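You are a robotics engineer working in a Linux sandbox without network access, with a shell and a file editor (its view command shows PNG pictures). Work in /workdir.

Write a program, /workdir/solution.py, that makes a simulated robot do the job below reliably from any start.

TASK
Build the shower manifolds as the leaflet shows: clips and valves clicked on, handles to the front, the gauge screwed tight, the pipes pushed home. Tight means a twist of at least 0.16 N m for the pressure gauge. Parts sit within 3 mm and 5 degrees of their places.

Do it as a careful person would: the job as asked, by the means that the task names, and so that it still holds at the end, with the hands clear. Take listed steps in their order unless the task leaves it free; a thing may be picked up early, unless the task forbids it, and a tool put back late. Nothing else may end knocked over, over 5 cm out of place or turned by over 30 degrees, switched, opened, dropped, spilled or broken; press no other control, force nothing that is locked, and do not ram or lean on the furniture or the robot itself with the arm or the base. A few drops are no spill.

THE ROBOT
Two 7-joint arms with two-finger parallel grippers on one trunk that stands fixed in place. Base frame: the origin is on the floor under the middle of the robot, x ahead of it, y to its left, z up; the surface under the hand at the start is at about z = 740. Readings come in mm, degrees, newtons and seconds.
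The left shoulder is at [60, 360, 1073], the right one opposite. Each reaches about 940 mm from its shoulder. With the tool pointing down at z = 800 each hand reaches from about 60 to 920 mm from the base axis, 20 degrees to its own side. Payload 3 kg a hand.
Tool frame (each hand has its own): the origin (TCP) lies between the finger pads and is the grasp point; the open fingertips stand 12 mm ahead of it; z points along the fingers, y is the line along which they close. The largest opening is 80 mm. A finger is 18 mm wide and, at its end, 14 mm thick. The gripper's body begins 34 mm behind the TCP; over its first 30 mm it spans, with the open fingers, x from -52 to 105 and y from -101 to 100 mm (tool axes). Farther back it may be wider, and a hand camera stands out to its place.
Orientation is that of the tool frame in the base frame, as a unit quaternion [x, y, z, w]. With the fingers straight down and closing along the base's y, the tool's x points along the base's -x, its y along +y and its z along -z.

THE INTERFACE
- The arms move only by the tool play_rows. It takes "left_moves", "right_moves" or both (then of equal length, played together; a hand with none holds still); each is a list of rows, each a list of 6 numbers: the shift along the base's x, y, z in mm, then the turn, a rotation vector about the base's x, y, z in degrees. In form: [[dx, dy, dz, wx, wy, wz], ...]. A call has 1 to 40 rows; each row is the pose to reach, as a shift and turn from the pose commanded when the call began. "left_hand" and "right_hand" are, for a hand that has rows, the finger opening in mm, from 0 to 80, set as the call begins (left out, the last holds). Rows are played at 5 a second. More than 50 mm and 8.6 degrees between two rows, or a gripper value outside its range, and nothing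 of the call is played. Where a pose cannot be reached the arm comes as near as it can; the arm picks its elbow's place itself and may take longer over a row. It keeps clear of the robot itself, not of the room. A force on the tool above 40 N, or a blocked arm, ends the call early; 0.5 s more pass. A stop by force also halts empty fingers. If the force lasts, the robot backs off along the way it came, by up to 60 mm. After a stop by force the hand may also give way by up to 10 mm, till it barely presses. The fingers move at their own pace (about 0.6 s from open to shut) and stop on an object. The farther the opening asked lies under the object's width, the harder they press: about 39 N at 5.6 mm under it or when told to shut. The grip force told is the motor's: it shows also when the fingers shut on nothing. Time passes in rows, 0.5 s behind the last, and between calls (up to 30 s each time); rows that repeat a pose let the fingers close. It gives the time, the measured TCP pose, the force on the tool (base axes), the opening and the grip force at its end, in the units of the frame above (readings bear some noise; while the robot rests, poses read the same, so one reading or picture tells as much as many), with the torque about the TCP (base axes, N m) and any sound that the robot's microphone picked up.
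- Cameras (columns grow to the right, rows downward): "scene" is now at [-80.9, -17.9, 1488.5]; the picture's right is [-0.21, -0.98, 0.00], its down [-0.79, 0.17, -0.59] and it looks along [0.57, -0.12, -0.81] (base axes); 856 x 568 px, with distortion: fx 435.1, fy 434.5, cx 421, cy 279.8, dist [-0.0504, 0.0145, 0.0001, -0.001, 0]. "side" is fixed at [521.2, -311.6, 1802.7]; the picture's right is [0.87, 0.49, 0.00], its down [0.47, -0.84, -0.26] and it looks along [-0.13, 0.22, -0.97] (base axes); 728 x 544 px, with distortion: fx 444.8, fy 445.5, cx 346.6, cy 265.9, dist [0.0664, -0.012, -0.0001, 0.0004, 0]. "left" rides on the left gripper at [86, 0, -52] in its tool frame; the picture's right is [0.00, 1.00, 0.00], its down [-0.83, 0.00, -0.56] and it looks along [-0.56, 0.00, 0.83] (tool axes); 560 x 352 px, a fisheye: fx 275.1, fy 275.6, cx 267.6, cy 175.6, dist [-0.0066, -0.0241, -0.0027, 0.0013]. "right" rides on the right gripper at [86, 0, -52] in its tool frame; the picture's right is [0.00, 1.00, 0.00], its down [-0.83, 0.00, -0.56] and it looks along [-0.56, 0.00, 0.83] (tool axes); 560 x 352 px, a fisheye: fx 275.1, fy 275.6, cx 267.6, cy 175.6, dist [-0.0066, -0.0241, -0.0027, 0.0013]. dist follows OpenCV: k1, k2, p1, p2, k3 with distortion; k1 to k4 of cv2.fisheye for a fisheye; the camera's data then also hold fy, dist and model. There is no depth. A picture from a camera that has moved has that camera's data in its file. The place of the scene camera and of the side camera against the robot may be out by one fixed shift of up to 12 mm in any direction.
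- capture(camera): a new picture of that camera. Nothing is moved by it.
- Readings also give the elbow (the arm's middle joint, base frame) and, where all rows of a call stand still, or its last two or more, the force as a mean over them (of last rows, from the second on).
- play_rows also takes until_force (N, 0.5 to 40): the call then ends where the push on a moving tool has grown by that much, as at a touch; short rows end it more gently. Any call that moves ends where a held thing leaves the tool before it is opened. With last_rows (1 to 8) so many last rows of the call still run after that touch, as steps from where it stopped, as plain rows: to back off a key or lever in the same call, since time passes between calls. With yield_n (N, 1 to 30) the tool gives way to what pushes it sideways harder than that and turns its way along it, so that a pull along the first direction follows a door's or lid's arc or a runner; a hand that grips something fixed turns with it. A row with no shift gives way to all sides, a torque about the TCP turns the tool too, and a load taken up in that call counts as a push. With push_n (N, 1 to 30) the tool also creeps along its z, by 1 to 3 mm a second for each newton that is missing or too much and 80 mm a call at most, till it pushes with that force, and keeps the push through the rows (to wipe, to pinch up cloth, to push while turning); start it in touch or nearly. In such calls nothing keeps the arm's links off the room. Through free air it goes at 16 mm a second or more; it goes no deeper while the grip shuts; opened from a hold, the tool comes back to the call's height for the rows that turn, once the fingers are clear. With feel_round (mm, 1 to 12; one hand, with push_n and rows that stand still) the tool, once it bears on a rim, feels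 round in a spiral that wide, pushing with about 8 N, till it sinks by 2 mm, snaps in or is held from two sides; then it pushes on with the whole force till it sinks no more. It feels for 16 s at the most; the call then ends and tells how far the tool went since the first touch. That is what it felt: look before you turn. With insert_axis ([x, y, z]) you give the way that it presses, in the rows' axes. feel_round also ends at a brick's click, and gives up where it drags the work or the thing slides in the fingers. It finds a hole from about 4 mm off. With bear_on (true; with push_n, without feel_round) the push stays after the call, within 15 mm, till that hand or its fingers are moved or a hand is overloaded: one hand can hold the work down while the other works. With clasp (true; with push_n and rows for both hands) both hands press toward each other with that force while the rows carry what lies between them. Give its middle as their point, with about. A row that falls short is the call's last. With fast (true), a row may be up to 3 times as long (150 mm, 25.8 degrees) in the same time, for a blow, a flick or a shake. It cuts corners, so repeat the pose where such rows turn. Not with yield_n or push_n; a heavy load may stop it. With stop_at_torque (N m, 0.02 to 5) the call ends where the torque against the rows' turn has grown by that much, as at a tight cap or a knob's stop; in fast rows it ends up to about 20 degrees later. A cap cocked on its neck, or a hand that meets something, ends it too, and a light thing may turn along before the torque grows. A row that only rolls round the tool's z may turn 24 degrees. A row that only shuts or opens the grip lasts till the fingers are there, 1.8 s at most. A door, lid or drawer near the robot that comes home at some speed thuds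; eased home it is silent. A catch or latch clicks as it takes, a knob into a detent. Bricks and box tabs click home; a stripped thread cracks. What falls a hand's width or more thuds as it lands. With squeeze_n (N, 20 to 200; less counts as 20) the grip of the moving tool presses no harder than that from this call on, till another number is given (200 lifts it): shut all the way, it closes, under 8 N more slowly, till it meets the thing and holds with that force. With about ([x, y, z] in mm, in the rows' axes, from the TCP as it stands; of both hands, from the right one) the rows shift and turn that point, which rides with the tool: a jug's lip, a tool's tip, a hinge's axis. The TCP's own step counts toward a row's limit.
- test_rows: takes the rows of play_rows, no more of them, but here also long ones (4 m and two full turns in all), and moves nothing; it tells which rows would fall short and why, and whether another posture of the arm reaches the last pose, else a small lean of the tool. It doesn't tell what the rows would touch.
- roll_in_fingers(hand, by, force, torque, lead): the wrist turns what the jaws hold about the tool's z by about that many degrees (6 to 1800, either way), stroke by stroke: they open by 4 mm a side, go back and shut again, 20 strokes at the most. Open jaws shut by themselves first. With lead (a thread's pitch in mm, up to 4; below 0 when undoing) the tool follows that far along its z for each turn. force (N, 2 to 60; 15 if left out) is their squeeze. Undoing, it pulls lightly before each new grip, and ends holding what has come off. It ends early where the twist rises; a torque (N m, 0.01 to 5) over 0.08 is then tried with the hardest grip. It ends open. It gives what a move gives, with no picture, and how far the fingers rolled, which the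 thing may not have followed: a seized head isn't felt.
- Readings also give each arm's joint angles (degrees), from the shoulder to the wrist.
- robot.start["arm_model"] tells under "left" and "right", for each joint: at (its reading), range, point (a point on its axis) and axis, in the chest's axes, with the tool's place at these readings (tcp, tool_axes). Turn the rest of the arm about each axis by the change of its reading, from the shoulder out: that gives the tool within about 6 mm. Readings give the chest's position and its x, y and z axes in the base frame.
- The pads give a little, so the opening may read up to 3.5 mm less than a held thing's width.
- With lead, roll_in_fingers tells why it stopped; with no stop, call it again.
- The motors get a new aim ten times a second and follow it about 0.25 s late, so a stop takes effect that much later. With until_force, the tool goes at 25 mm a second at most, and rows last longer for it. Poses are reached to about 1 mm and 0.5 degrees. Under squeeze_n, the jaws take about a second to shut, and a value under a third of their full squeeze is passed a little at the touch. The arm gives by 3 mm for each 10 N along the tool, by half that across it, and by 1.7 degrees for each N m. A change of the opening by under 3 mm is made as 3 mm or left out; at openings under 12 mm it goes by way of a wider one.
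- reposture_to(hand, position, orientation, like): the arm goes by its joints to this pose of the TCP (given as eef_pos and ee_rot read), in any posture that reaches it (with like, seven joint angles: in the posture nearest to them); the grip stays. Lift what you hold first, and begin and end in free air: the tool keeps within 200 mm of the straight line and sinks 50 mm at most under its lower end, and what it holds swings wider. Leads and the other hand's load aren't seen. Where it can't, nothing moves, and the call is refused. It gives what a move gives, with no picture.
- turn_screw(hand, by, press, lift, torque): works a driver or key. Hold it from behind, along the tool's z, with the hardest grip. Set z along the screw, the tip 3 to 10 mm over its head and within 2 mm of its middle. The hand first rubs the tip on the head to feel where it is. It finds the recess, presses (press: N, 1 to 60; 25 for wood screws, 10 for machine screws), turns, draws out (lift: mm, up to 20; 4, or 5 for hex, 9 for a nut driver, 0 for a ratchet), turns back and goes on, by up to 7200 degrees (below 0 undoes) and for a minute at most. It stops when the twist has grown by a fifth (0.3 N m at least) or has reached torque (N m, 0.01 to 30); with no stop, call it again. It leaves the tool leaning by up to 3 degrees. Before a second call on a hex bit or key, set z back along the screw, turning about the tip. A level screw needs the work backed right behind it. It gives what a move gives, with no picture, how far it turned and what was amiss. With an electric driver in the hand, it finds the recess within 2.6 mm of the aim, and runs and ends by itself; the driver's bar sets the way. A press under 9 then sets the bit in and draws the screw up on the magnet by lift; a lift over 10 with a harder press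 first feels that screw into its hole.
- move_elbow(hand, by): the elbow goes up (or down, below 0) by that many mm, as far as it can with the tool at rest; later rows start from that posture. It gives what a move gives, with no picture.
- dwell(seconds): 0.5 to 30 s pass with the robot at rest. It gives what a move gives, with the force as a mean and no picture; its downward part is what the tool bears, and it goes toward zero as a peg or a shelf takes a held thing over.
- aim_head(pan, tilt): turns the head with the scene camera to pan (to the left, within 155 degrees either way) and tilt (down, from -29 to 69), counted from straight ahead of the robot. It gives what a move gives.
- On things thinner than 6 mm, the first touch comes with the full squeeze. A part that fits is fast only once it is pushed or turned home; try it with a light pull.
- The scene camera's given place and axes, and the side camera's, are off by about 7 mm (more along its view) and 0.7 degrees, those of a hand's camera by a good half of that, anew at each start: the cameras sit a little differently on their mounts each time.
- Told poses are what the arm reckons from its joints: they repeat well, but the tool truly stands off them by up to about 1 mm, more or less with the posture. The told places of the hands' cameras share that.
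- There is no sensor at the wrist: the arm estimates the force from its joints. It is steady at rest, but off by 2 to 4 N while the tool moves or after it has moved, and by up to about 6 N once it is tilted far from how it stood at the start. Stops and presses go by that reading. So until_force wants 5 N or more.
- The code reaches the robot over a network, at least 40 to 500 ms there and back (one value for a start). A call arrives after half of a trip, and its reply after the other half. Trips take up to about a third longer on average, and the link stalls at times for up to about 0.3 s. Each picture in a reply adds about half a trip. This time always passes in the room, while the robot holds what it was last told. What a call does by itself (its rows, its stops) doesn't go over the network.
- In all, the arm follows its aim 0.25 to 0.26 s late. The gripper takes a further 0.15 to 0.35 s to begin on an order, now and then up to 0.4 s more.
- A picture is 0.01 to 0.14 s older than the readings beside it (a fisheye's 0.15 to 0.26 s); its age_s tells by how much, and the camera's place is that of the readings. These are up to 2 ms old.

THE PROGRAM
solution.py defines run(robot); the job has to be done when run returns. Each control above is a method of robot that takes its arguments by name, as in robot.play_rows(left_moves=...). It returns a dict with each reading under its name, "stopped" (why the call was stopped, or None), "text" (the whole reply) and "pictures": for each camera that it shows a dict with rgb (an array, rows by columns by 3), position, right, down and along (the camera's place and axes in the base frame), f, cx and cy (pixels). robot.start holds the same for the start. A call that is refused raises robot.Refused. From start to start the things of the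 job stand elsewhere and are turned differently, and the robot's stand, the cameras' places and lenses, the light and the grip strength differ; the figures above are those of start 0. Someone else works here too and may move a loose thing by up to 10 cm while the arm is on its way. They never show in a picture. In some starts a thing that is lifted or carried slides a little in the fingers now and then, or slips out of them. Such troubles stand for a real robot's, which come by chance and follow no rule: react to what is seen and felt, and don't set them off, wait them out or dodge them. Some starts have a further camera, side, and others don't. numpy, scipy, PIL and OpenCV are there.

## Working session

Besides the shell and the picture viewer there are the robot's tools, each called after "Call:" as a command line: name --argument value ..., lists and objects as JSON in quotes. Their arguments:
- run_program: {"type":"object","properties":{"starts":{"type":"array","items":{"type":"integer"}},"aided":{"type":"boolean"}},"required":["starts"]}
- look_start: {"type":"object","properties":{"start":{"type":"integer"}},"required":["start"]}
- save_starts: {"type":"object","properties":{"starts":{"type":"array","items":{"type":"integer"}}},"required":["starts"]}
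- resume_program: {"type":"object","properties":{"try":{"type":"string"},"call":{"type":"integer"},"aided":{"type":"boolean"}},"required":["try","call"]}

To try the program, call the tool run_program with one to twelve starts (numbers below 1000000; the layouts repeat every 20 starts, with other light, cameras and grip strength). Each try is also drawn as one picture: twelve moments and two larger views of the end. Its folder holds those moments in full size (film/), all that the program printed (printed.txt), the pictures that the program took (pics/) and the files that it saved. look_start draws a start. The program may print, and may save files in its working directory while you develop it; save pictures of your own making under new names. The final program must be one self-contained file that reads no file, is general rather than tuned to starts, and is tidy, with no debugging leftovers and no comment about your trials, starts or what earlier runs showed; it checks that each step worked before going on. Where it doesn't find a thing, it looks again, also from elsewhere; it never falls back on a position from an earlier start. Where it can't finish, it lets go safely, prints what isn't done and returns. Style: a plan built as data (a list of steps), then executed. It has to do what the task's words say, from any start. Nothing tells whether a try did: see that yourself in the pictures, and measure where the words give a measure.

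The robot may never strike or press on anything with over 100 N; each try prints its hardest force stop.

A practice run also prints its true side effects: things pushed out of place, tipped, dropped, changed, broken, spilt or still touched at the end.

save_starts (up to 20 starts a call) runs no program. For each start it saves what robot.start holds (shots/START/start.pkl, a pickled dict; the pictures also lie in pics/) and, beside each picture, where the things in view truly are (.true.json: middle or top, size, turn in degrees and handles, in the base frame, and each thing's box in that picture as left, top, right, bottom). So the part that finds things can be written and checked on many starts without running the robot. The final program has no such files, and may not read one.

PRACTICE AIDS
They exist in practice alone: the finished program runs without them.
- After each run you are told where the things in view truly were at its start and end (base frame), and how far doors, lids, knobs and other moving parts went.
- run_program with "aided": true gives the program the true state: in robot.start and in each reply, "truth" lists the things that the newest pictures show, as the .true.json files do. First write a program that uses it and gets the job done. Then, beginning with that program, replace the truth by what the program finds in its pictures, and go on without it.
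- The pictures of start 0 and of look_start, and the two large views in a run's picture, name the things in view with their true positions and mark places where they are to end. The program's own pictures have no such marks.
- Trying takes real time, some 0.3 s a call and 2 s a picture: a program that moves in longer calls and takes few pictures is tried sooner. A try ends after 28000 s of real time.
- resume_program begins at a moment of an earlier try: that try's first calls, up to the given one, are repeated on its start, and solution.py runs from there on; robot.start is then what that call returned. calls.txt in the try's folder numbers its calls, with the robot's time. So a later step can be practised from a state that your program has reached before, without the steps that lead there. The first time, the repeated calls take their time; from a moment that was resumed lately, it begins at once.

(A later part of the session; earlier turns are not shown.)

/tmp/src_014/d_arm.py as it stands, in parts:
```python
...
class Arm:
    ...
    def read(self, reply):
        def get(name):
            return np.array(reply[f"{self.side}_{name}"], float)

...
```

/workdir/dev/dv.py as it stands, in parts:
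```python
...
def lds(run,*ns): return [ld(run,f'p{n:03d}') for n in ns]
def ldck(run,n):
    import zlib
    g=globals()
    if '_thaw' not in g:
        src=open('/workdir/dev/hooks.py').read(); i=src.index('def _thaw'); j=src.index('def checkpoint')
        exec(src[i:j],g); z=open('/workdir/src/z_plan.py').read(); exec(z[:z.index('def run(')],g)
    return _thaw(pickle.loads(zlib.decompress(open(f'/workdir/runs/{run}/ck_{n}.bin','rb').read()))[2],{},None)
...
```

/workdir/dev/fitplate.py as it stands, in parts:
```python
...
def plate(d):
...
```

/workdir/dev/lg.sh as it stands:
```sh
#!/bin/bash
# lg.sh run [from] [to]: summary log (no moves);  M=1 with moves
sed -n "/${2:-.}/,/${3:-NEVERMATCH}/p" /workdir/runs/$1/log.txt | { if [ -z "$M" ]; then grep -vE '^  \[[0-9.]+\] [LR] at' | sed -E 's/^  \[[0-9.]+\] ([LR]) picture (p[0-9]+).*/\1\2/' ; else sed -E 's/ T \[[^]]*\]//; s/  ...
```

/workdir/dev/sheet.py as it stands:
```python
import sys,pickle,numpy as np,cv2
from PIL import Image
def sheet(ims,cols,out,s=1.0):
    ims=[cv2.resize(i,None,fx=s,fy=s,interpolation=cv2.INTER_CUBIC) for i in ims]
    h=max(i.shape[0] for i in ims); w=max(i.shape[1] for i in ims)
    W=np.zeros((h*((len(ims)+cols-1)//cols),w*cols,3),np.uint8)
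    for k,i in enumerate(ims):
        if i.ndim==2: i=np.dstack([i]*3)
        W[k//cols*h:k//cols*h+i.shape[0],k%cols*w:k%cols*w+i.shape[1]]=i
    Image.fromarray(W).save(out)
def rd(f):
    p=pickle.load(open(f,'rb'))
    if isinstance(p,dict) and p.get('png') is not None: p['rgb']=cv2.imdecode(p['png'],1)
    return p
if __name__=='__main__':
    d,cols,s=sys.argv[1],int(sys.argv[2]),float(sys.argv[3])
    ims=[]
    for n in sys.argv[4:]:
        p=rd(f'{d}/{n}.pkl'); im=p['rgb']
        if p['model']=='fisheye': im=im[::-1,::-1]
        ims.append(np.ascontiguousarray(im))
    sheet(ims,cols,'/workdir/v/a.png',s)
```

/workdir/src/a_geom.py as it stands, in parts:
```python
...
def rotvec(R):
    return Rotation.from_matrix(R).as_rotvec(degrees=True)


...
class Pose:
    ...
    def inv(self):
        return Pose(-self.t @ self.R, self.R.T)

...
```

```bash
cd /workdir && W=130 dev/lg.sh 015_start32 | grep -v checkpoint | grep -vE "calibrate|^ base|^ loose" | cut -c1-140
```

```text
## survey
Rp006 Rp007 Rp008  tray right [621.4 -512.9 752.2] 0.0 0.42
Lp014 Lp015 Lp016  tray left [533.1 257.1 752.2] 0.0 0.72
Lp017 Lp018 Lp019  found gauge [450.2 -493.6 781.7] [0 0 1] 0.94
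 found red pipe [596.9 -413 796.8] [0 0 1] 1.0
 found blue pipe [519.4 -340.6 795.7] [0 0 1] 0.96
 found blue pipe [522.2 -415.8 796.7] [0 0 1] 0.98
 found red pipe [594.6 -337.8 795.5] [0 0 1] 0.96
 found red valve [444.4 -343.6 781.9] [0 0 1] 0.86
 found blue pipe [524.9 -490.6 797] [0 0 1] 0.97
 found red valve [447.3 -418.8 783.1] [0 0 1] 0.78
 found clip [651.3 177.8 769.8] [0 0 1] 0.93
 found red manifold [545.8 334.9 773.7] [0 0 1] 0.81
 found blue manifold [546.2 253.9 773.3] [0 0 1] 0.8
 found clip [411.5 176.6 769.7] [0 0 1] 0.8
 found clip [571.4 177.4 769.8] [0 0 1] 0.8
 found clip [491.4 177 769.8] [0 0 1] 0.79
## hot manifold
 way mount red manifold 6 left left [545.8 334.9 773.7] [554.2 -58.7 760.2] None
Lp020  pick red manifold 0.87 [0.2 0.4 -0.3] [-0.2 0 -0.1] hold [-14 0 19] [0 180 0] 0
Lp021  grip 0.73 [0.6 0.1 0.1] [0 0 -0.1]
 touch 1.0
Lp022  base 0.95 318 [0.5 -0.1 0 -0.2]
 sits hot manifold 0.75 [1 0.1 -0.6] [-0.4 -0.6 0.1]
## cold manifold
 way mount blue manifold 6 left left [546.2 253.9 773.3] [444.2 -59.1 760.3] None
Lp023  pick blue manifold 0.83 [0.2 0.1 -0.1] [0.2 0 -0.2] hold [-14 0 19] [0 180 0] 0
Lp024  grip 0.7 [0.3 0.1 -0.2] [0 0 -0.1]
 touch 0.3
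Lp025  base 0.87 289 [0.4 0.5 0.1 -0.2]
 sits cold manifold 0.74 [1.9 -0.1 -1] [-0.2 -0.5 -0.3]
Rp026 Rp027  base 0.91 879 [0.1 -0.1 -0.1 -0.1]
 sits cold manifold 0.77 [0.8 0.7 -0.3] [1.1 0.2 0]
## cold left clip
 way mount clip 6 left left [411.5 176.6 769.7] [443.9 32.9 761.1] None
Lp028  pick clip 0.92 [0.3 0.1 -0.4] [-0.2 0 0.2] hold [0 0 28] [127.3 127.3 0] 0
Lp029  grip 0.96 [0.1 0 -0.2] [0 0.7 -0.4]
 touch 1.1
 pushed -0.0 1
Lp030  base 0.95 705 [0.4 0.1 0 -0.2]
 sits cold left clip 0.91 [-0.1 -1.3 -0.2] [-3 0 -0.3]
## hot left clip
 way mount clip 7 left left [491.4 177 769.8] [553.9 33.3 761] None
Lp031  pick clip 0.96 [0.4 -0.3 -0.4] [0 0.1 0.4] hold [0 0 28] [127.3 127.3 0] 0
Lp032  grip 0.88 [0.2 0.1 -0.1] [0 0.5 0]
 touch 1.4
 pushed -0.0 1
Lp033  base 0.96 678 [0.3 -0.1 -0.2 -0.3]
 sits hot left clip 0.99 [0.1 -0.5 -0.4] [-0.9 -0.2 -0.5]
## cold right clip
 way mount clip 7 left left [571.4 177.4 769.8] [444.6 -151.1 761.1] None
Lp034  pick clip 0.94 [0.5 -0.6 -0.3] [0 0.1 0.8] hold [0 0 28] [127.3 127.3 0] 0
Lp035  grip 0.86 [0.2 0 -0.1] [0 0.5 -0.1]
 touch 1.9
 pushed 0.7 1
Lp036  base 0.89 198 [0 0.1 -0.3 -0.2]
 sits cold right clip 0.89 [-0.2 -1.1 -0.1] [-2 0.1 -0.7]
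## hot right clip
 way ASIDE clip 15 left left [651.3 177.8 769.8] [593.1 182.1 751.9] None
Lp037  pick clip 0.57 [-0.3 -0.2 0.2] [-0.1 -0.2 -2] hold [0 0 26] [0 -180 0] 5
Lp038  grip 0.58 [0.1 0.1 0.2] [0 0.3 1.7]
 way mount clip 7 left left [593.1 182.1 769.9] [554.6 -150.7 761] None
Lp039  pick clip 0.99 [2.4 -0.1 -0.6] [-0.3 0.1 0.4] hold [0 0 28] [127.3 127.3 0] 0
Lp040  grip 0.81 [0.5 0 1.8] [0 0.2 -0.5]
 touch 1.6
 pushed 0.3 1
Lp041  base 0.93 169 [0.2 0.2 -0.1 -0.2]
 sits hot right clip 0.97 [0 -1.2 -0.4] [-1.7 -0.3 -0.4]
## gauge
 way mount gauge 1 right right [450.2 -493.6 781.7] [554.5 -114.7 789.3] None
Rp042  pick gauge 0.95 [-0.1 0 0] [-0.1 -0.1 0] hold [0 0 37] [46.6 -173.9 0] 0
Rp043  grip 0.81 [-0.3 0 0] [0 0 0]
 touch 6.8
Rp044  base 0.87 63 [-1.1 -0.3 -0.1 0]
 sits gauge 0.94 [-0.3 0.1 -0.3] [0 0 0]
## red valve 1
 way mount red valve 1 right right [444.4 -343.6 781.9] [554.1 -4.7 788.2] None
Rp045  pick red valve 0.88 [0.1 -0.1 0.1] [-0.2 -0.2 0.2] hold [0 0 58] [23.5 -178.5 0] 0
Rp046  grip 0.83 [-0.1 -0.3 -0.5] [0.1 0.2 0.6]
 touch 12.4
 pushed -0.7 1
Rp047  base 0.76 198 [-0.5 -0.3 0 0.1]
 sits red valve 1 0.82 [-1.1 -0.4 2.6] [0.1 -1 1.7]
## red valve 2
 way mount red valve 55 right right [447.3 -418.8 783.1] [554.3 -59.7 788.2] None
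Rp048  pick red valve 0.88 [-0.2 0.1 -0.5] [-0.4 -0.2 0.9] hold [0 0 58] [68.9 166.3 0] 11
Rp049  grip 0.88 [0.4 0 0.2] [0 0.2 4.4]
 touch 10.5
 pushed -1.2 1
Rp050  base 0.68 119 [-0.4 -0.3 0 0]
 sits red valve 2 0.86 [0.1 -0.5 -2] [-0.2 0.3 -0.5]
## blue valve 1
!! TROUBLE blue valve 1 no part for the blue valve 1 is in sight
Rp051 Rp052 Rp053 Rp054 Rp055 Rp056 Lp057 Lp058 Lp059 Rp060 Rp061 Rp062  found blue valve [364.4 -346.8 782.5] [0 0 1] 0.85
 found blue valve [367.2 -421.9 782.6] [0 0 1] 0.82
 found blue valve [369 -497.8 780.4] [0 0 1] 0.79
## blue valve 1
 way mount blue valve 13 right right [369 -497.8 780.4] [444.1 -4.9 788.3] None
Rp063  pick blue valve 0.56 [1.9 2 0.3] [0 -0.1 -2.5] hold [0 0 58] [23.5 178.5 0] 0
Rp064  grip 0.41 [-0.1 0 -1.2] [0 0.1 2.4]
 touch 9.5
 pushed -2.2 1
Rp065  base 0.8 216 [-0.7 0.4 0 0]
 sits blue valve 1 0.57 [0.2 -0.1 -1.1] [-0.2 -0.3 -0.1]
## blue valve 2
 way mount blue valve 30 right right [367.2 -421.9 782.6] [444.3 -59.9 788.3] None
Rp066  pick blue valve 0.86 [0.3 0.5 -0.4] [0 -0.3 -1.3] hold [0 0 58] [-43.6 -162.6 -4.6] 12
Rp067  grip 0.89 [-0.7 0 0.7] [0 -0.3 -0.2]
 touch 10.2
 pushed -1.6 1
Rp068  base 0.8 168 [-0.6 -0.1 0 0]
 sits blue valve 2 0.85 [0.6 -0.2 -1.5] [-0.3 -0.3 -0.5]
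## blue valve 3
 way mount blue valve 36 right right [364.4 -346.8 782.5] [444.5 -114.9 788.3] None
Rp069  pick blue valve 0.81 [0.3 0.4 -0.3] [-0.2 -0.2 0.1] hold [0 0 58] [-43.6 -162.6 -4.6] 12
Rp070  grip 0.89 [-0.6 0.1 0.2] [-0.1 -0.3 0.3]
 touch 12.4
 pushed -1.8 1
Rp071  base 0.75 134 [-0.7 -0.2 0 0]
 sits blue valve 3 0.87 [0.2 -0.2 -0.8] [-0.4 -0.2 0.4]
## red pipe 1
 way mount red pipe 1 right right [596.9 -413 796.8] [554.1 -4.7 830.7] None
Rp072  pick red pipe 0.98 [-0.5 -0.8 0.2] [-0.1 -0.1 0] hold [0 0 78] [46.6 -173.9 0] 0
Rp073  grip 0.94 [0.4 -0.1 0.1] [0 0 0]
 touch 0.8
 pushed 0.7 0
Rp074  base 0.93 74 [-0.2 -0.5 0 0]
 sits red pipe 1 0.98 [-2.1 -1.4 3] [-0.1 0.1 0]
Rp075 Rp076  base 0.94 130 [-0.6 -0.3 0 0]
 sits red pipe 1 0.99 [0.2 -0.4 0.7] [-0.3 0.5 0]
## red pipe 2
 way mount red pipe 1 right right [594.6 -337.8 795.5] [554.3 -59.7 830.7] None
Rp077  pick red pipe 1.0 [0 -0.9 0.5] [-0.2 0.2 0] hold [0 0 78] [46.6 -173.9 0] 0
Rp078  grip 0.93 [0.4 -0.4 0.1] [0.1 0 0]
 touch -0.2
 pushed -0.3 0
Rp079  base 0.92 61 [-0.8 -0.5 0 0]
 sits red pipe 2 1.0 [-1.5 -1.2 2.6] [0.2 -0.8 0]
## blue pipe 1
 way mount blue pipe 1 right right [519.4 -340.6 795.7] [444.1 -4.9 830.8] None
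Rp080  pick blue pipe 1.0 [0.4 -0.3 0.5] [-0.2 0.2 0] hold [0 0 78] [46.6 -173.9 0] 0
Rp081  grip 0.9 [0.7 0 0.1] [0 0.1 0]
 touch -0.3
 pushed -0.6 0
Rp082  base 0.61 74 [-0.9 -0.3 0 0]
 sits blue pipe 1 1.0 [0.1 -0.2 1.4] [0.4 -0.9 0]
## blue pipe 2
 way mount blue pipe 1 right right [522.2 -415.8 796.7] [444.3 -59.9 830.8] None
Rp083  pick blue pipe 0.97 [-0.6 -0.5 0.2] [0 -0.1 0] hold [0 0 78] [46.6 -173.9 0] 0
Rp084  grip 0.97 [0 -0.3 0.6] [0.1 -0.2 0]
 touch 20.3
 felt [1.3 0.5 -0.1]
 pushed -0.1 0
Rp085  base 1.0 64 [-0.9 -0.2 0 0]
 sits blue pipe 2 1.0 [0 -0.5 1.8] [0.1 -0.6 0]
## blue pipe 3
 way mount blue pipe 1 right right [524.9 -490.6 797] [444.5 -114.9 830.8] None
Rp086  pick blue pipe 0.98 [-0.7 -0.6 0.1] [-0.1 -0.2 0] hold [0 0 78] [46.6 -173.9 0] 0
Rp087  grip 0.95 [0 -0.3 -0.2] [0.1 -0.1 0]
 touch 0.4
 pushed 0.2 0
Rp088  base 0.98 62 [-0.8 -0.6 0 0]
 sits blue pipe 3 1.0 [-0.2 -0.7 1.4] [0.3 -0.6 0]
## final check
Rp089 Rp090 Rp091  base 0.99 1167 [-0.7 0.3 -0.1 0]
 sits hot manifold 0.82 [1.3 0.9 -0.8] [1 0.1 0.2]
 sits cold manifold 0.87 [1.1 0.4 -0.9] [1.8 0.5 0.2]
 sits cold left clip 0.77 [0 0.6 -0.3] [0.6 -0.8 -1.5]
 sits hot left clip 0.75 [1 -0.2 -1.8] [0.2 -0.9 1.2]
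 sits cold right clip 0.78 [0.1 0.2 0.9] [0 -0.4 -1.2]
 sits hot right clip 0.76 [0.3 0 -0.2] [0 -1 -2.1]
 sits gauge 0.93 [0.3 0.2 -0.6] [1 -0.3 -0.1]
 sits red valve 1 0.93 [-0.5 0.1 -0.9] [0.1 0.6 1]
 sits red valve 2 0.91 [-0.9 -0.2 -0.8] [0.1 0.3 -0.2]
 sits blue valve 1 0.45 [0.1 0 -1.1] [-0.2 0.1 -0.4]
 sits blue valve 2 0.92 [0.1 -0.1 -0.9] [-0.2 0.1 -0.3]
 sits blue valve 3 0.97 [0.3 -0.1 -0.9] [0 -0.1 0.3]
 sits red pipe 1 0.97 [0.1 -0.7 0.1] [-0.5 0.3 0]
 sits red pipe 2 1.0 [-0.1 -1 -0.4] [-0.6 0 0]
 sits blue pipe 1 1.0 [0.1 0 -0.1] [0 0.1 0]
 sits blue pipe 2 0.98 [0.7 -0.3 -0.2] [-0.3 0.1 0]
 sits blue pipe 3 1.0 [0.4 -0.4 0] [0 -0.1 0]
## clearing the hands
```

```bash
cd /workdir && cat > /tmp/t.py <<'EOF'
exec(open('/workdir/dev/dv.py').read())
import re
for run in ('015_start32','015_start35','015_start24'):
    ps=sorted(glob.glob(f'runs/{run}/p*.pkl')); T={}
    for f in ps[-3:]:
        for t in rd(f)['truth']: T[(t['name'],tuple(np.round(t['centre'],-1)))]=t
    n=max(int(re.findall(r'ck_(\d+)',f)[0]) for f in glob.glob(f'runs/{run}/ck_*')); b=ldck(run,n).bench
    print(run,b.plate.t,rotvec(b.plate.R))
    for k in sorted(T): t=T[k]; print('  ',t['name'][:9],t['centre'],t.get('size'),t.get('yaw'),t.get('tilt'),b.plate.inv()(t['centre'])) if run=='015_start35' or 'man' in k[0] else None
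print(t)
EOF
python3 /tmp/t.py;  python3 dev/sheet.py runs/015_start32 3 1.1 p006 p007 p008 p060 p061 p062 p063 p064 p065
```

```text
015_start32 [499.23 -58.89 746.23] [0.   0.05 0.2 ]
   cold mani [445.0, -40.0, 784.0] [274.0, 29.0, 50.0] -90.0 0 [-54.19  19.08  37.72]
   hot manif [555.0, -40.0, 784.0] [274.0, 29.0, 50.0] -90.0 0 [55.81 18.7  37.81]
015_start35 [551.13 -59.73 746.17] [0.08 0.1  0.15]
   blue pipe [495.0, -117.0, 877.0] [15.0, 15.0, 90.0] -88.0 0 [-56.5  -56.95 130.81]
   blue pipe [495.0, -61.0, 876.0] [15.0, 15.0, 90.0] -89.0 0 [-56.36  -0.95 129.74]
   blue pipe [496.0, -6.0, 876.0] [15.0, 15.0, 90.0] -88.0 0 [-55.22  54.04 129.67]
   blue push [487.0, -117.0, 821.0] [25.0, 41.0, 64.0] 92.0 180 [-64.41 -57.    74.8 ]
   blue push [487.0, -61.0, 821.0] [25.0, 41.0, 64.0] -90.0 0 [-64.26  -1.01  74.73]
   blue push [487.0, -6.0, 821.0] [25.0, 41.0, 64.0] -91.0 0 [-64.12  53.99  74.65]
   cold mani [495.0, -40.0, 784.0] [274.0, 29.0, 50.0] -90.0 0 [-56.15  19.93  37.71]
   hot manif [605.0, -38.0, 784.0] [274.0, 29.0, 50.0] -90.0 0 [53.86 21.65 37.9 ]
   red pipe  [605.0, -58.0, 876.0] [15.0, 15.0, 90.0] -88.0 0 [ 53.65   1.77 129.92]
   red pipe  [605.0, -4.0, 876.0] [15.0, 15.0, 90.0] -89.0 1 [ 53.79  55.77 129.85]
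   red push- [597.0, -59.0, 821.0] [25.0, 41.0, 64.0] -90.0 0 [45.74  0.71 74.91]
   red push- [597.0, -4.0, 821.0] [25.0, 41.0, 64.0] -90.0 1 [45.88 55.71 74.84]
   saddle cl [495.0, -152.0, 777.0] [16.0, 51.0, 30.0] -90.0 0 [-56.42 -92.08  30.86]
   saddle cl [495.0, 32.0, 777.0] [16.0, 51.0, 30.0] -90.0 0 [-55.95  91.92  30.62]
   saddle cl [605.0, -152.0, 777.0] [16.0, 51.0, 30.0] 90.0 0 [ 53.58 -92.36  31.05]
   saddle cl [605.0, 32.0, 777.0] [16.0, 51.0, 30.0] 90.0 0 [54.05 91.64 30.81]
015_start24 [500.16  40.98 746.22] [-0.07  0.04  0.12]
   cold mani [445.0, 60.0, 784.0] [274.0, 29.0, 50.0] -90.0 0 [-55.15  19.08  37.77]
   hot manif [555.0, 60.0, 784.0] [274.0, 29.0, 50.0] -90.0 0 [54.85 18.86 37.84]
{'name': 'saddle clip', 'centre': [555.0, 132.0, 777.0], 'size': [16.0, 51.0, 30.0], 'yaw': -90.0, 'tilt': 0, 'foot_top_z': [762.0, 792.0]}
```

View /workdir/v/a.png

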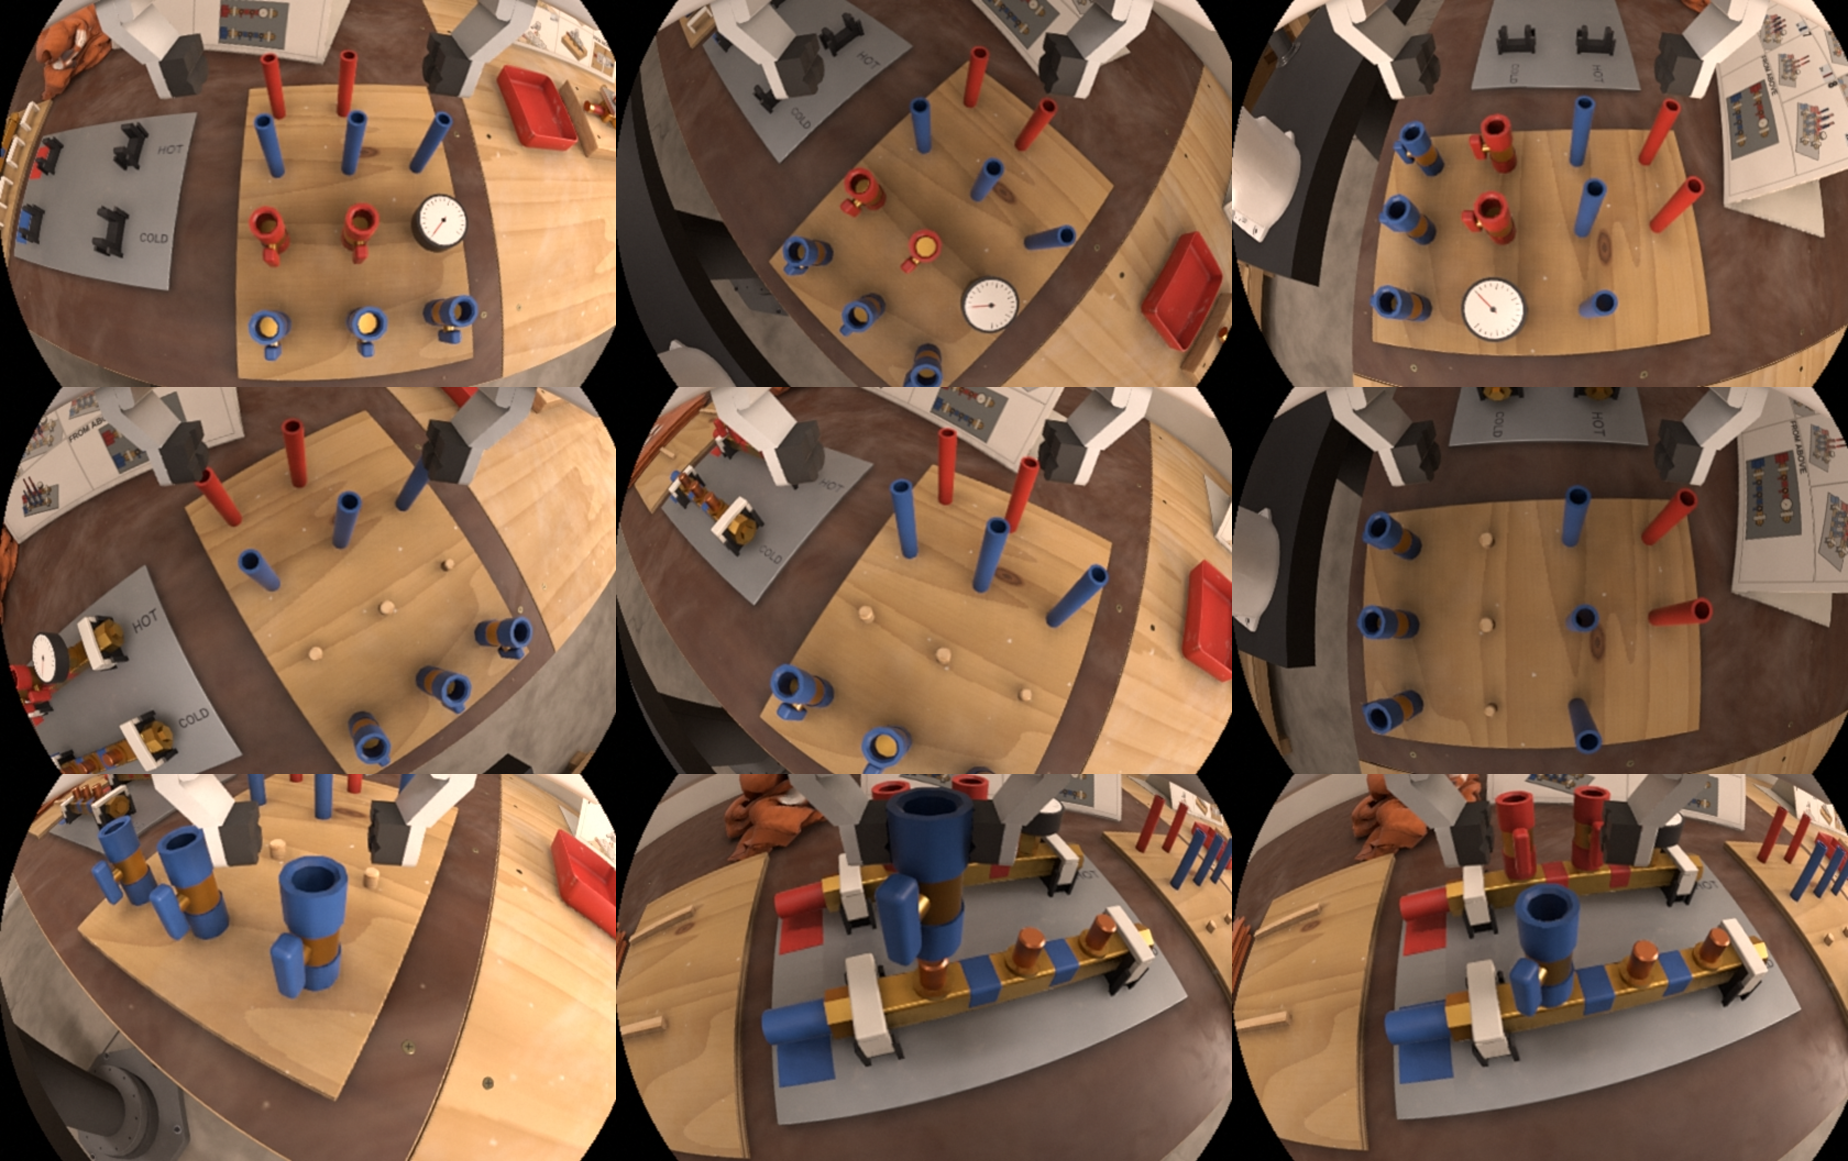

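```bash
cd /workdir && W=130 dev/lg.sh 015_start27 'cold left clip' | grep -v checkpoint | grep -vE "calibrate|^ base" | cut -c1-140; echo; W=130 dev/lg.sh 015_start35 'hot manifold' 'cold left' | grep -v checkpoint;  W=130 dev/lg.sh 015_start35 'blue valve 3' 'red pipe' | grep -v checkpoint
```

```text
## cold left clip
 way mount clip 122 left right [348.2 129.8 759] [393.9 -16.8 761.3] [470 -77.3 857.5]
Lp027  pick clip 0.76 [0 -1.2 -0.5] [0.1 -0.1 -0.3] hold [0 6.1 3] [69.3 69.3 -69.3] 6
Lp028  grip 0.76 [-0.3 0.1 -0.5] [-0.2 0.1 -0.1]
 loose 0.84 [-0.5 0.1 -0.9] [-0.2 1.2 -0.1]
Rp029  meet 0.81 [-0.1 0.6 -1.3] [1.4 0.3 0.5]
Rp030  grip 0.9 [-0.6 -0.1 -0.5] [0 1.9 -0.1]
 loose 0.9 [-0.5 -0.1 -0.4] [0 2.2 -0.1]
 touch 0.9
 pushed -0.4 1
Rp031  base 0.9 304 [-0.2 0.2 -0.1 0]
 sits cold left clip 0.94 [-0.1 0.1 -0.4] [-0.8 0.1 0]
## hot left clip
 way mount clip 132 left right [485.2 139.8 759.3] [503.9 -16.7 761.3] [470 -77.3 857.5]
Lp032  pick clip 0.92 [-1.1 -1.1 -0.4] [0.2 -0.3 0.2] hold [0 6.2 3] [69.2 69.2 -69.3] 6
Lp033  grip 0.86 [0 0 -0.2] [-0.5 0.2 0.1]
 loose 0.87 [0 0 -0.6] [-0.7 1.4 0.2]
Rp034  meet 0.84 [0.3 -0.4 -1.2] [-0.1 0.5 0.5]
Rp035  grip 0.93 [-0.7 -0.2 -0.6] [0.1 0.4 -0.2]
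 loose 0.94 [-0.7 -0.2 -0.6] [0.1 0.5 -0.1]
 touch 0.8
 pushed -0.5 1
Rp036  base 0.94 280 [-0.3 -0.1 0 0]
 sits hot left clip 0.93 [0.1 0.3 -0.6] [-0.6 -0.4 -1]
## cold right clip
 way ASIDE clip 52 left left [427.3 116.7 759.1] [443.7 143.9 759.5] None
Lp037  pick clip 0.74 [0.3 0.3 0.1] [-0.1 0.1 -0.2] hold [0 6 27.4] [-0.3 -127.1 127.1] 16
Lp038  grip 0.75 [0.4 -0.4 -0.4] [0 2.5 -0.4]
 loose 0.9 [0.9 -0.4 1.1] [0 5.9 -0.5]
 way mount clip 123 left right [434.7 128.3 759.5] [394 -200.8 760.7] [470 -77.3 857.4]
Lp039  pick clip 0.78 [-0.6 -1.3 -0.6] [0.2 0 -1] hold [0 5.7 3] [69.3 69.3 -69.3] 6
Lp040  grip 0.8 [-0.4 0 -0.2] [-0.8 0.1 0.1]
 loose 0.81 [-0.7 0.1 -0.5] [-0.7 1.1 0.2]
Rp041  meet 0.84 [0.4 0.9 -0.8] [1.1 -0.2 0]
Rp042  grip 0.98 [1.2 -0.1 1.8] [0 1.7 -0.1]
 loose 0.98 [1.2 -0.1 1.8] [0 2 -0.1]
 touch 0.9
 pushed -0.3 1
Rp043  base 0.91 278 [-0.2 0.1 0.5 0]
 sits cold right clip 1.0 [0.1 -0.3 -0.2] [-1.4 -0.2 -0.1]
## hot right clip
 way ASIDE clip 13 left left [569.6 124 769.8] [539.7 128.3 751.9] None
Lp044  pick clip 0.54 [-0.5 -0.3 0.1] [0.1 -0.1 -0.2] hold [0 0 26] [0 -179.8 0] 5
Lp045  grip 0.55 [-0.2 0 -0.5] [0 -0.2 -0.4]
 loose 0.85 [6.6 0 -6.4] [0 10.3 0.3]
 way mount clip 7 left left [539.7 128.3 769.9] [504 -200.7 760.7] None
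Lp046  pick clip 0.64 [0.6 1 -0.4] [0 0.1 -0.3] hold [0 0 28] [127.3 127.3 0] 0
Lp047  grip 0.88 [-0.2 0 0.2] [0 0.6 -0.2]
 loose 0.88 [-0.2 0 0.3] [0 1.2 -0.2]
 touch 1.5
 pushed 0.4 1
Lp048  base 0.93 176 [-0.4 -0.3 -0.2 -0.1]
 sits hot right clip 0.97 [-0.1 -1.1 -0.7] [-0.7 -0.1 -0.2]
## gauge
 way mount gauge 7 right right [385.4 -534.4 782] [504 -164.3 789.1] None
Rp049  pick gauge 0.97 [0 -0.2 0] [0.1 -0.1 0] hold [0 0 37] [90 -155.9 0] 0
Rp050  grip 0.85 [0.1 0 0.2] [0 0.2 0]
 loose 0.86 [0.2 0 0.2] [0 0.3 0]
 touch 6.9
Rp051  base 0.74 88 [-0.3 1.4 0 0]
 sits gauge 0.77 [0.1 -0.1 0] [-0.2 0 0]
## red valve 1
 way mount red valve 20 right right [382.8 -384.9 783.5] [503.9 -54.3 788.4] None
Rp052  pick red valve 0.86 [-0.7 -0.1 -0.2] [0 -0.4 0] hold [0 0 58] [23.5 -178.5 0] 0
Rp053  grip 0.75 [0.4 -0.1 1] [0 0 1.4]
 loose 0.8 [0.7 -0.1 2.2] [0.1 1.8 1.5]
 touch 11.7
 pushed -0.2 1
Rp054  base 0.72 199 [-0.3 0.9 0 0]
 sits red valve 1 0.78 [-0.9 -0.3 2] [0 -0.5 2]
## red valve 2
 way mount red valve 157 right left [384 -493.7 764.5] [503.9 -109.3 788.2] [470 -22.5 907.4]
Rp055  pick red valve 0.58 [-0.3 -0.2 -0.2] [0 0.1 -0.2] hold [0.3 -0.9 4] [-82.8 60.2 81.9] 12
Rp056  grip 0.4 [-0.8 0 -1] [-4.7 -0.2 0]
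 loose 0.86 [-10 -0.2 4.7] [0 22.4 0.1]
Lp057  meet 0.09 [-0.5 -6.4 -1.6] [-5.1 -0.7 -0.5]
!! TROUBLE red valve 2 the left hand does not see the red valve in the other
Rp058  grip 0.71 [0.2 0 -0.1] [0 0 0]
 loose 0.71 [1.8 0 -1.3] [0 1.5 0]
## red valve 2
 way mount red valve 140 left right [419.7 128.3 764.8] [503.9 -109.3 788.2] [466.9 110.3 845.7]
Lp059  pick red valve 0.66 [-9.5 -5.5 0.1] [0.3 -0.1 -8.2] hold [0.1 0.3 4] [82.3 59.8 -82.3] 12
Lp060  grip 0.57 [-0.7 0 -0.4] [-1.8 0.2 0]
 loose 0.81 [-7.7 0 3.9] [0 22.5 0]
Rp061  meet 0.37 [-0.8 0.4 -1.3] [-3.1 -3 0.7]
!! TROUBLE red valve 2 the fingers missed the red valve
Lp062  grip 0.47 [0.1 0 0.1] [0 0 0]
 loose 0.51 [1.8 0 -0.3] [0 -9.7 0]
## red valve 2
 way mount red valve 176 right left [464.7 128.3 764.8] [503.9 -109.3 788.2] [470 -106 942.5]
Rp066  pick red valve 0.78 [-1.5 2.7 -0.2] [0.1 0.3 5.2] hold [0.1 0.3 4] [82.3 59.8 -82.3] 12
Rp067  grip 0.52 [-0.1 0 -0.2] [0 0.1 0]
 loose 0.75 [-5.4 -0.2 2.4] [0 28 0.1]
Lp068  meet 0.07 [1 0.7 0.6] [0.1 0.4 0]
!! TROUBLE red valve 2 the left hand does not see the red valve in the other
Rp069  grip 0.74 [0.1 0 0.1] [0 0 0]
 loose 0.78 [2.3 0 -1] [0 -7.3 -0.1]
## red valve 2
 way mount red valve 140 left right [419.7 128.3 764.8] [503.9 -109.3 788.2] [476 107 903.7]
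Lp070  pick red valve 0.62 [0.9 -4.2 -0.1] [0.2 0 4.8] hold [0.1 -0.3 4] [-82.3 59.8 82.3] 12
Lp071  grip 0.42 [-0.6 0 -0.7] [0.5 0.1 -0.1]
 loose 0.83 [-14.4 -0.1 6.7] [0 32.2 0]
Rp072  meet 0.05 [0.1 2 1.5] [-0.3 0 0]
!! TROUBLE red valve 2 the right hand does not see the red valve in the other
Lp073  grip 0.66 [0 0 -0.2] [0 0 0]
 loose 0.72 [4.7 0 -2.5] [0 -8.7 0]
## red valve 2
 way mount red valve 176 right left [464.7 128.3 764.8] [503.9 -109.3 788.2] [470 -22.6 907.5]
Rp074  pick red valve 0.71 [1.4 0.1 -0.1] [-0.1 0 0.1] hold [0.1 -0.3 4] [-82.3 59.8 82.3] 12
Rp075  grip 0.43 [-0.3 0 -0.4] [0.2 0.2 -0.1]
 loose 0.82 [-10.3 -0.2 5.2] [0 21.7 0.1]
Lp076  meet 0.36 [-0.3 -5 -0.3] [0 -2.6 -0.5]
!! TROUBLE red valve 2 the fingers missed the red valve
Rp077  grip 0.65 [0.3 0 0.3] [0 0 0]
 loose 0.73 [-0.7 0 0.4] [0 12.1 0]

## hot manifold
 way mount red manifold 13 left left [553 327 772.6] [606.2 -59.6 760.1] None
Lp020  pick red manifold 0.89 [0.7 0.2 0.2] [0.1 -0.3 -0.1] hold [-14 0 19] [0 180 0] 0
Lp021  grip 0.7 [0.4 0 -0.3] [0 0 -0.1]
 loose 0.74 [0.4 0 -0.7] [0 -0.3 0]
 base 0.96 209 [0.2 -0.1 -0.1 0]
 touch 0.8
Lp022  base 0.94 325 [0.1 -0.4 0.1 -0.1]
 sits hot manifold 0.8 [1.2 0.1 -0.7] [0.1 -0.3 0.1]
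## cold manifold
 way mount blue manifold 6 left left [549.6 246.2 773.5] [496.2 -59.9 760.3] None
Lp023  pick blue manifold 0.81 [0.5 -0.2 -0.3] [0.1 -0.1 0.1] hold [-14 0 19] [0 180 0] 0
Lp024  grip 0.71 [-0.3 0 -0.4] [0 0 0]
 loose 0.76 [-0.7 0 -1] [0 -0.7 0]
 base 0.89 161 [0.4 0 0 0]
 touch 0.2
Lp025  base 0.85 293 [0.2 -0.1 -0.2 -0.1]
 sits cold manifold 0.84 [0.5 0.1 -0.6] [0 -0.4 -0.2]
## cold left clip
 sits hot manifold 0.84 [-1.2 0.9 -0.9] [1.4 0.2 0.2]
 base 0.97 1159 [-0.2 -0.2 0 0]
 sits cold manifold 0.9 [0.7 0.3 -0.7] [1.2 0.4 -0.1]
 base 0.97 1159 [-0.3 -0.2 0 0]
 sits cold left clip 0.84 [-0.4 -0.3 0.3] [0.1 -0.2 1.4]
## blue valve 3
 way ASIDE blue valve 39 right right [426.2 -423.3 764.2] [443.1 -390.6 765.5] None
Rp061  pick blue valve 0.8 [0.3 -0.7 0] [0.1 -0.1 -0.3] hold [0.1 1.5 32] [-4.4 -125.2 125.2] 6
Rp062  grip 0.87 [-0.2 -0.7 -0.7] [-0.1 1.2 0.2]
 loose 0.93 [0.2 -0.9 -1] [-0.2 1.5 0.3]
 way mount blue valve 129 right left [459.1 -418.4 764.8] [496.3 -115.4 788.2] [470 -112.6 877.5]
Rp063  pick blue valve 0.77 [-0.7 0.6 -0.1] [0.2 -0.1 -0.2] hold [0.1 -0.3 4] [-82.3 59.8 82.3] 12
Rp064  grip 0.51 [-0.6 0.1 -0.6] [-1.5 0 0]
 loose 0.8 [-10 -0.1 4.3] [0 23.6 0.1]
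Lp065  meet 0.16 [-1.6 0.5 -0.8] [-0.3 0.6 0]
!! TROUBLE blue valve 3 the left hand does not see the blue valve in the other
 test right right hand would fall short: row 3, 4, 5 (row 3: joint 1 at its end (1 is at the shoulder); short by 9.0 mm and 2.0 de
 test right right hand would fall short: row 4, 5, 6 (row 4: joint 1, 6 at its end (1 is at the shoulder); short by 72.0 mm and 16
!! TROUBLE blue valve 3 the right arm cannot change its posture (it found no way there; nothing moved)
Rp066  grip 0.62 [-0.1 0 0.1] [0 0 0]
 loose 0.72 [-4.9 -0.1 2.6] [0 12.3 0]
## blue valve 3
 way mount blue valve 175 right left [472.7 177.4 764.8] [496.3 -115.4 788.2] [470 -110.1 875.3]
 test right right hand would fall short: row 1, 2, 3 (row 1: joint 1, 2 at its end (1 is at the shoulder); short by 6.0 mm and 12.
 test right right hand would fall short: row 5, 6, 7, 8 (row 5: joint 1 at its end (1 is at the shoulder); short by 5.0 mm and 15.
Rp067  pick blue valve 0.23 [3.1 -7.8 -0.1] [0 0 -5.2] hold [0.6 -1.8 4] [-92.4 67.2 74.8] 22
!! TROUBLE blue valve 3 the blue valve is not where it was
Lp068 Lp069 Lp070  found blue valve [478.9 167.9 764.6] [0.3 1 0] 0.89
## blue valve 3
 way mount blue valve 127 left right [478.9 167.9 764.6] [496.3 -115.4 788.2] [470 112.7 877.6]
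Lp071  pick blue valve 0.71 [0.8 -0.7 0] [0.1 0 -0.3] hold [0.2 0.5 4] [82.2 59.7 -82.4] 12
Lp072  grip 0.75 [-0.2 0 0] [0.1 0.3 -0.2]
 loose 0.76 [-4.8 -0.1 2.5] [0 21.8 0]
Rp073  meet 0.95 [1.1 -0.1 -4.2] [-0.1 0.5 -1.5]
Rp074  grip 0.85 [1 -0.2 -0.7] [0 1.8 2]
 loose 0.85 [1 -0.2 -0.4] [0 2.3 2.2]
 base 0.64 104 [0 -0.2 -0.1 0]
 touch -2.3
 pushed -2.9 0
Rp075  base 0.69 71 [0.2 -0.6 0 0]
 sits blue valve 3 0.8 [-1.7 -0.7 0.8] [-0.4 0.3 1.8]
Lp076  base 0.73 122 [-0.2 -0.3 0 0]
 sits blue valve 3 0.81 [-1.1 0 1.2] [0 -0.4 2]
## red pipe 1
 sits blue valve 3 0.96 [-0.4 -0.9 0.5] [-0.1 0.2 1.8]
 base 0.9 163 [-0.1 2 -0.1 0]
 sits red pipe 1 0.94 [0 -0.7 0] [-0.6 0.4 0]
```

```bash
cd /workdir && cat > /tmp/t.py <<'EOF'
exec(open('/workdir/dev/dv.py').read())
ims=[]
for run,n in (('35',61),('35',62),('35',63),('35',64),('35',65),('35',73),('27',55),('27',56),('27',57),('35',74),('35',59),('27',61)):
    v=lds('015_start'+run,n)[0]; im=(255*(v.rgb/255)**0.75).astype(np.uint8)[::-1,::-1]; ims.append(np.ascontiguousarray(im[:250,150:440]))
    print(run,n,[(t['centre'],t['yaw'],t['tilt']) for t in v.truth if 'valve' in t['name'] and t['tilt']>5])
sheet(ims,3,'/workdir/v/a.png',2.0)
EOF
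python3 /tmp/t.py
```

```text
35 61 [([424.0, -415.0, 764.0], 107.0, 90)]
35 62 [([451.0, -422.0, 796.0], -148.0, 89)]
35 63 [([451.0, -421.0, 763.0], -150.0, 90)]
35 64 [([462.0, -88.0, 899.0], -112.0, 45)]
35 65 [([461.0, -105.0, 900.0], -107.0, 21)]
35 73 [([462.0, 88.0, 898.0], 112.0, 135)]
27 55 [([386.0, -487.0, 764.0], 86.0, 90), ([325.0, -411.0, 763.0], -57.0, 90)]
27 56 [([464.0, 0.0, 930.0], -97.0, 45), ([325.0, -411.0, 763.0], -57.0, 90)]
27 57 [([463.0, -19.0, 930.0], -95.0, 23), ([325.0, -411.0, 763.0], -57.0, 90)]
35 74 [([486.0, -117.0, 857.0], 90.0, 179)]
35 59 [([424.0, -415.0, 764.0], 107.0, 90)]
27 61 [([464.0, 102.0, 871.0], 109.0, 163), ([325.0, -411.0, 763.0], -57.0, 90)]
```

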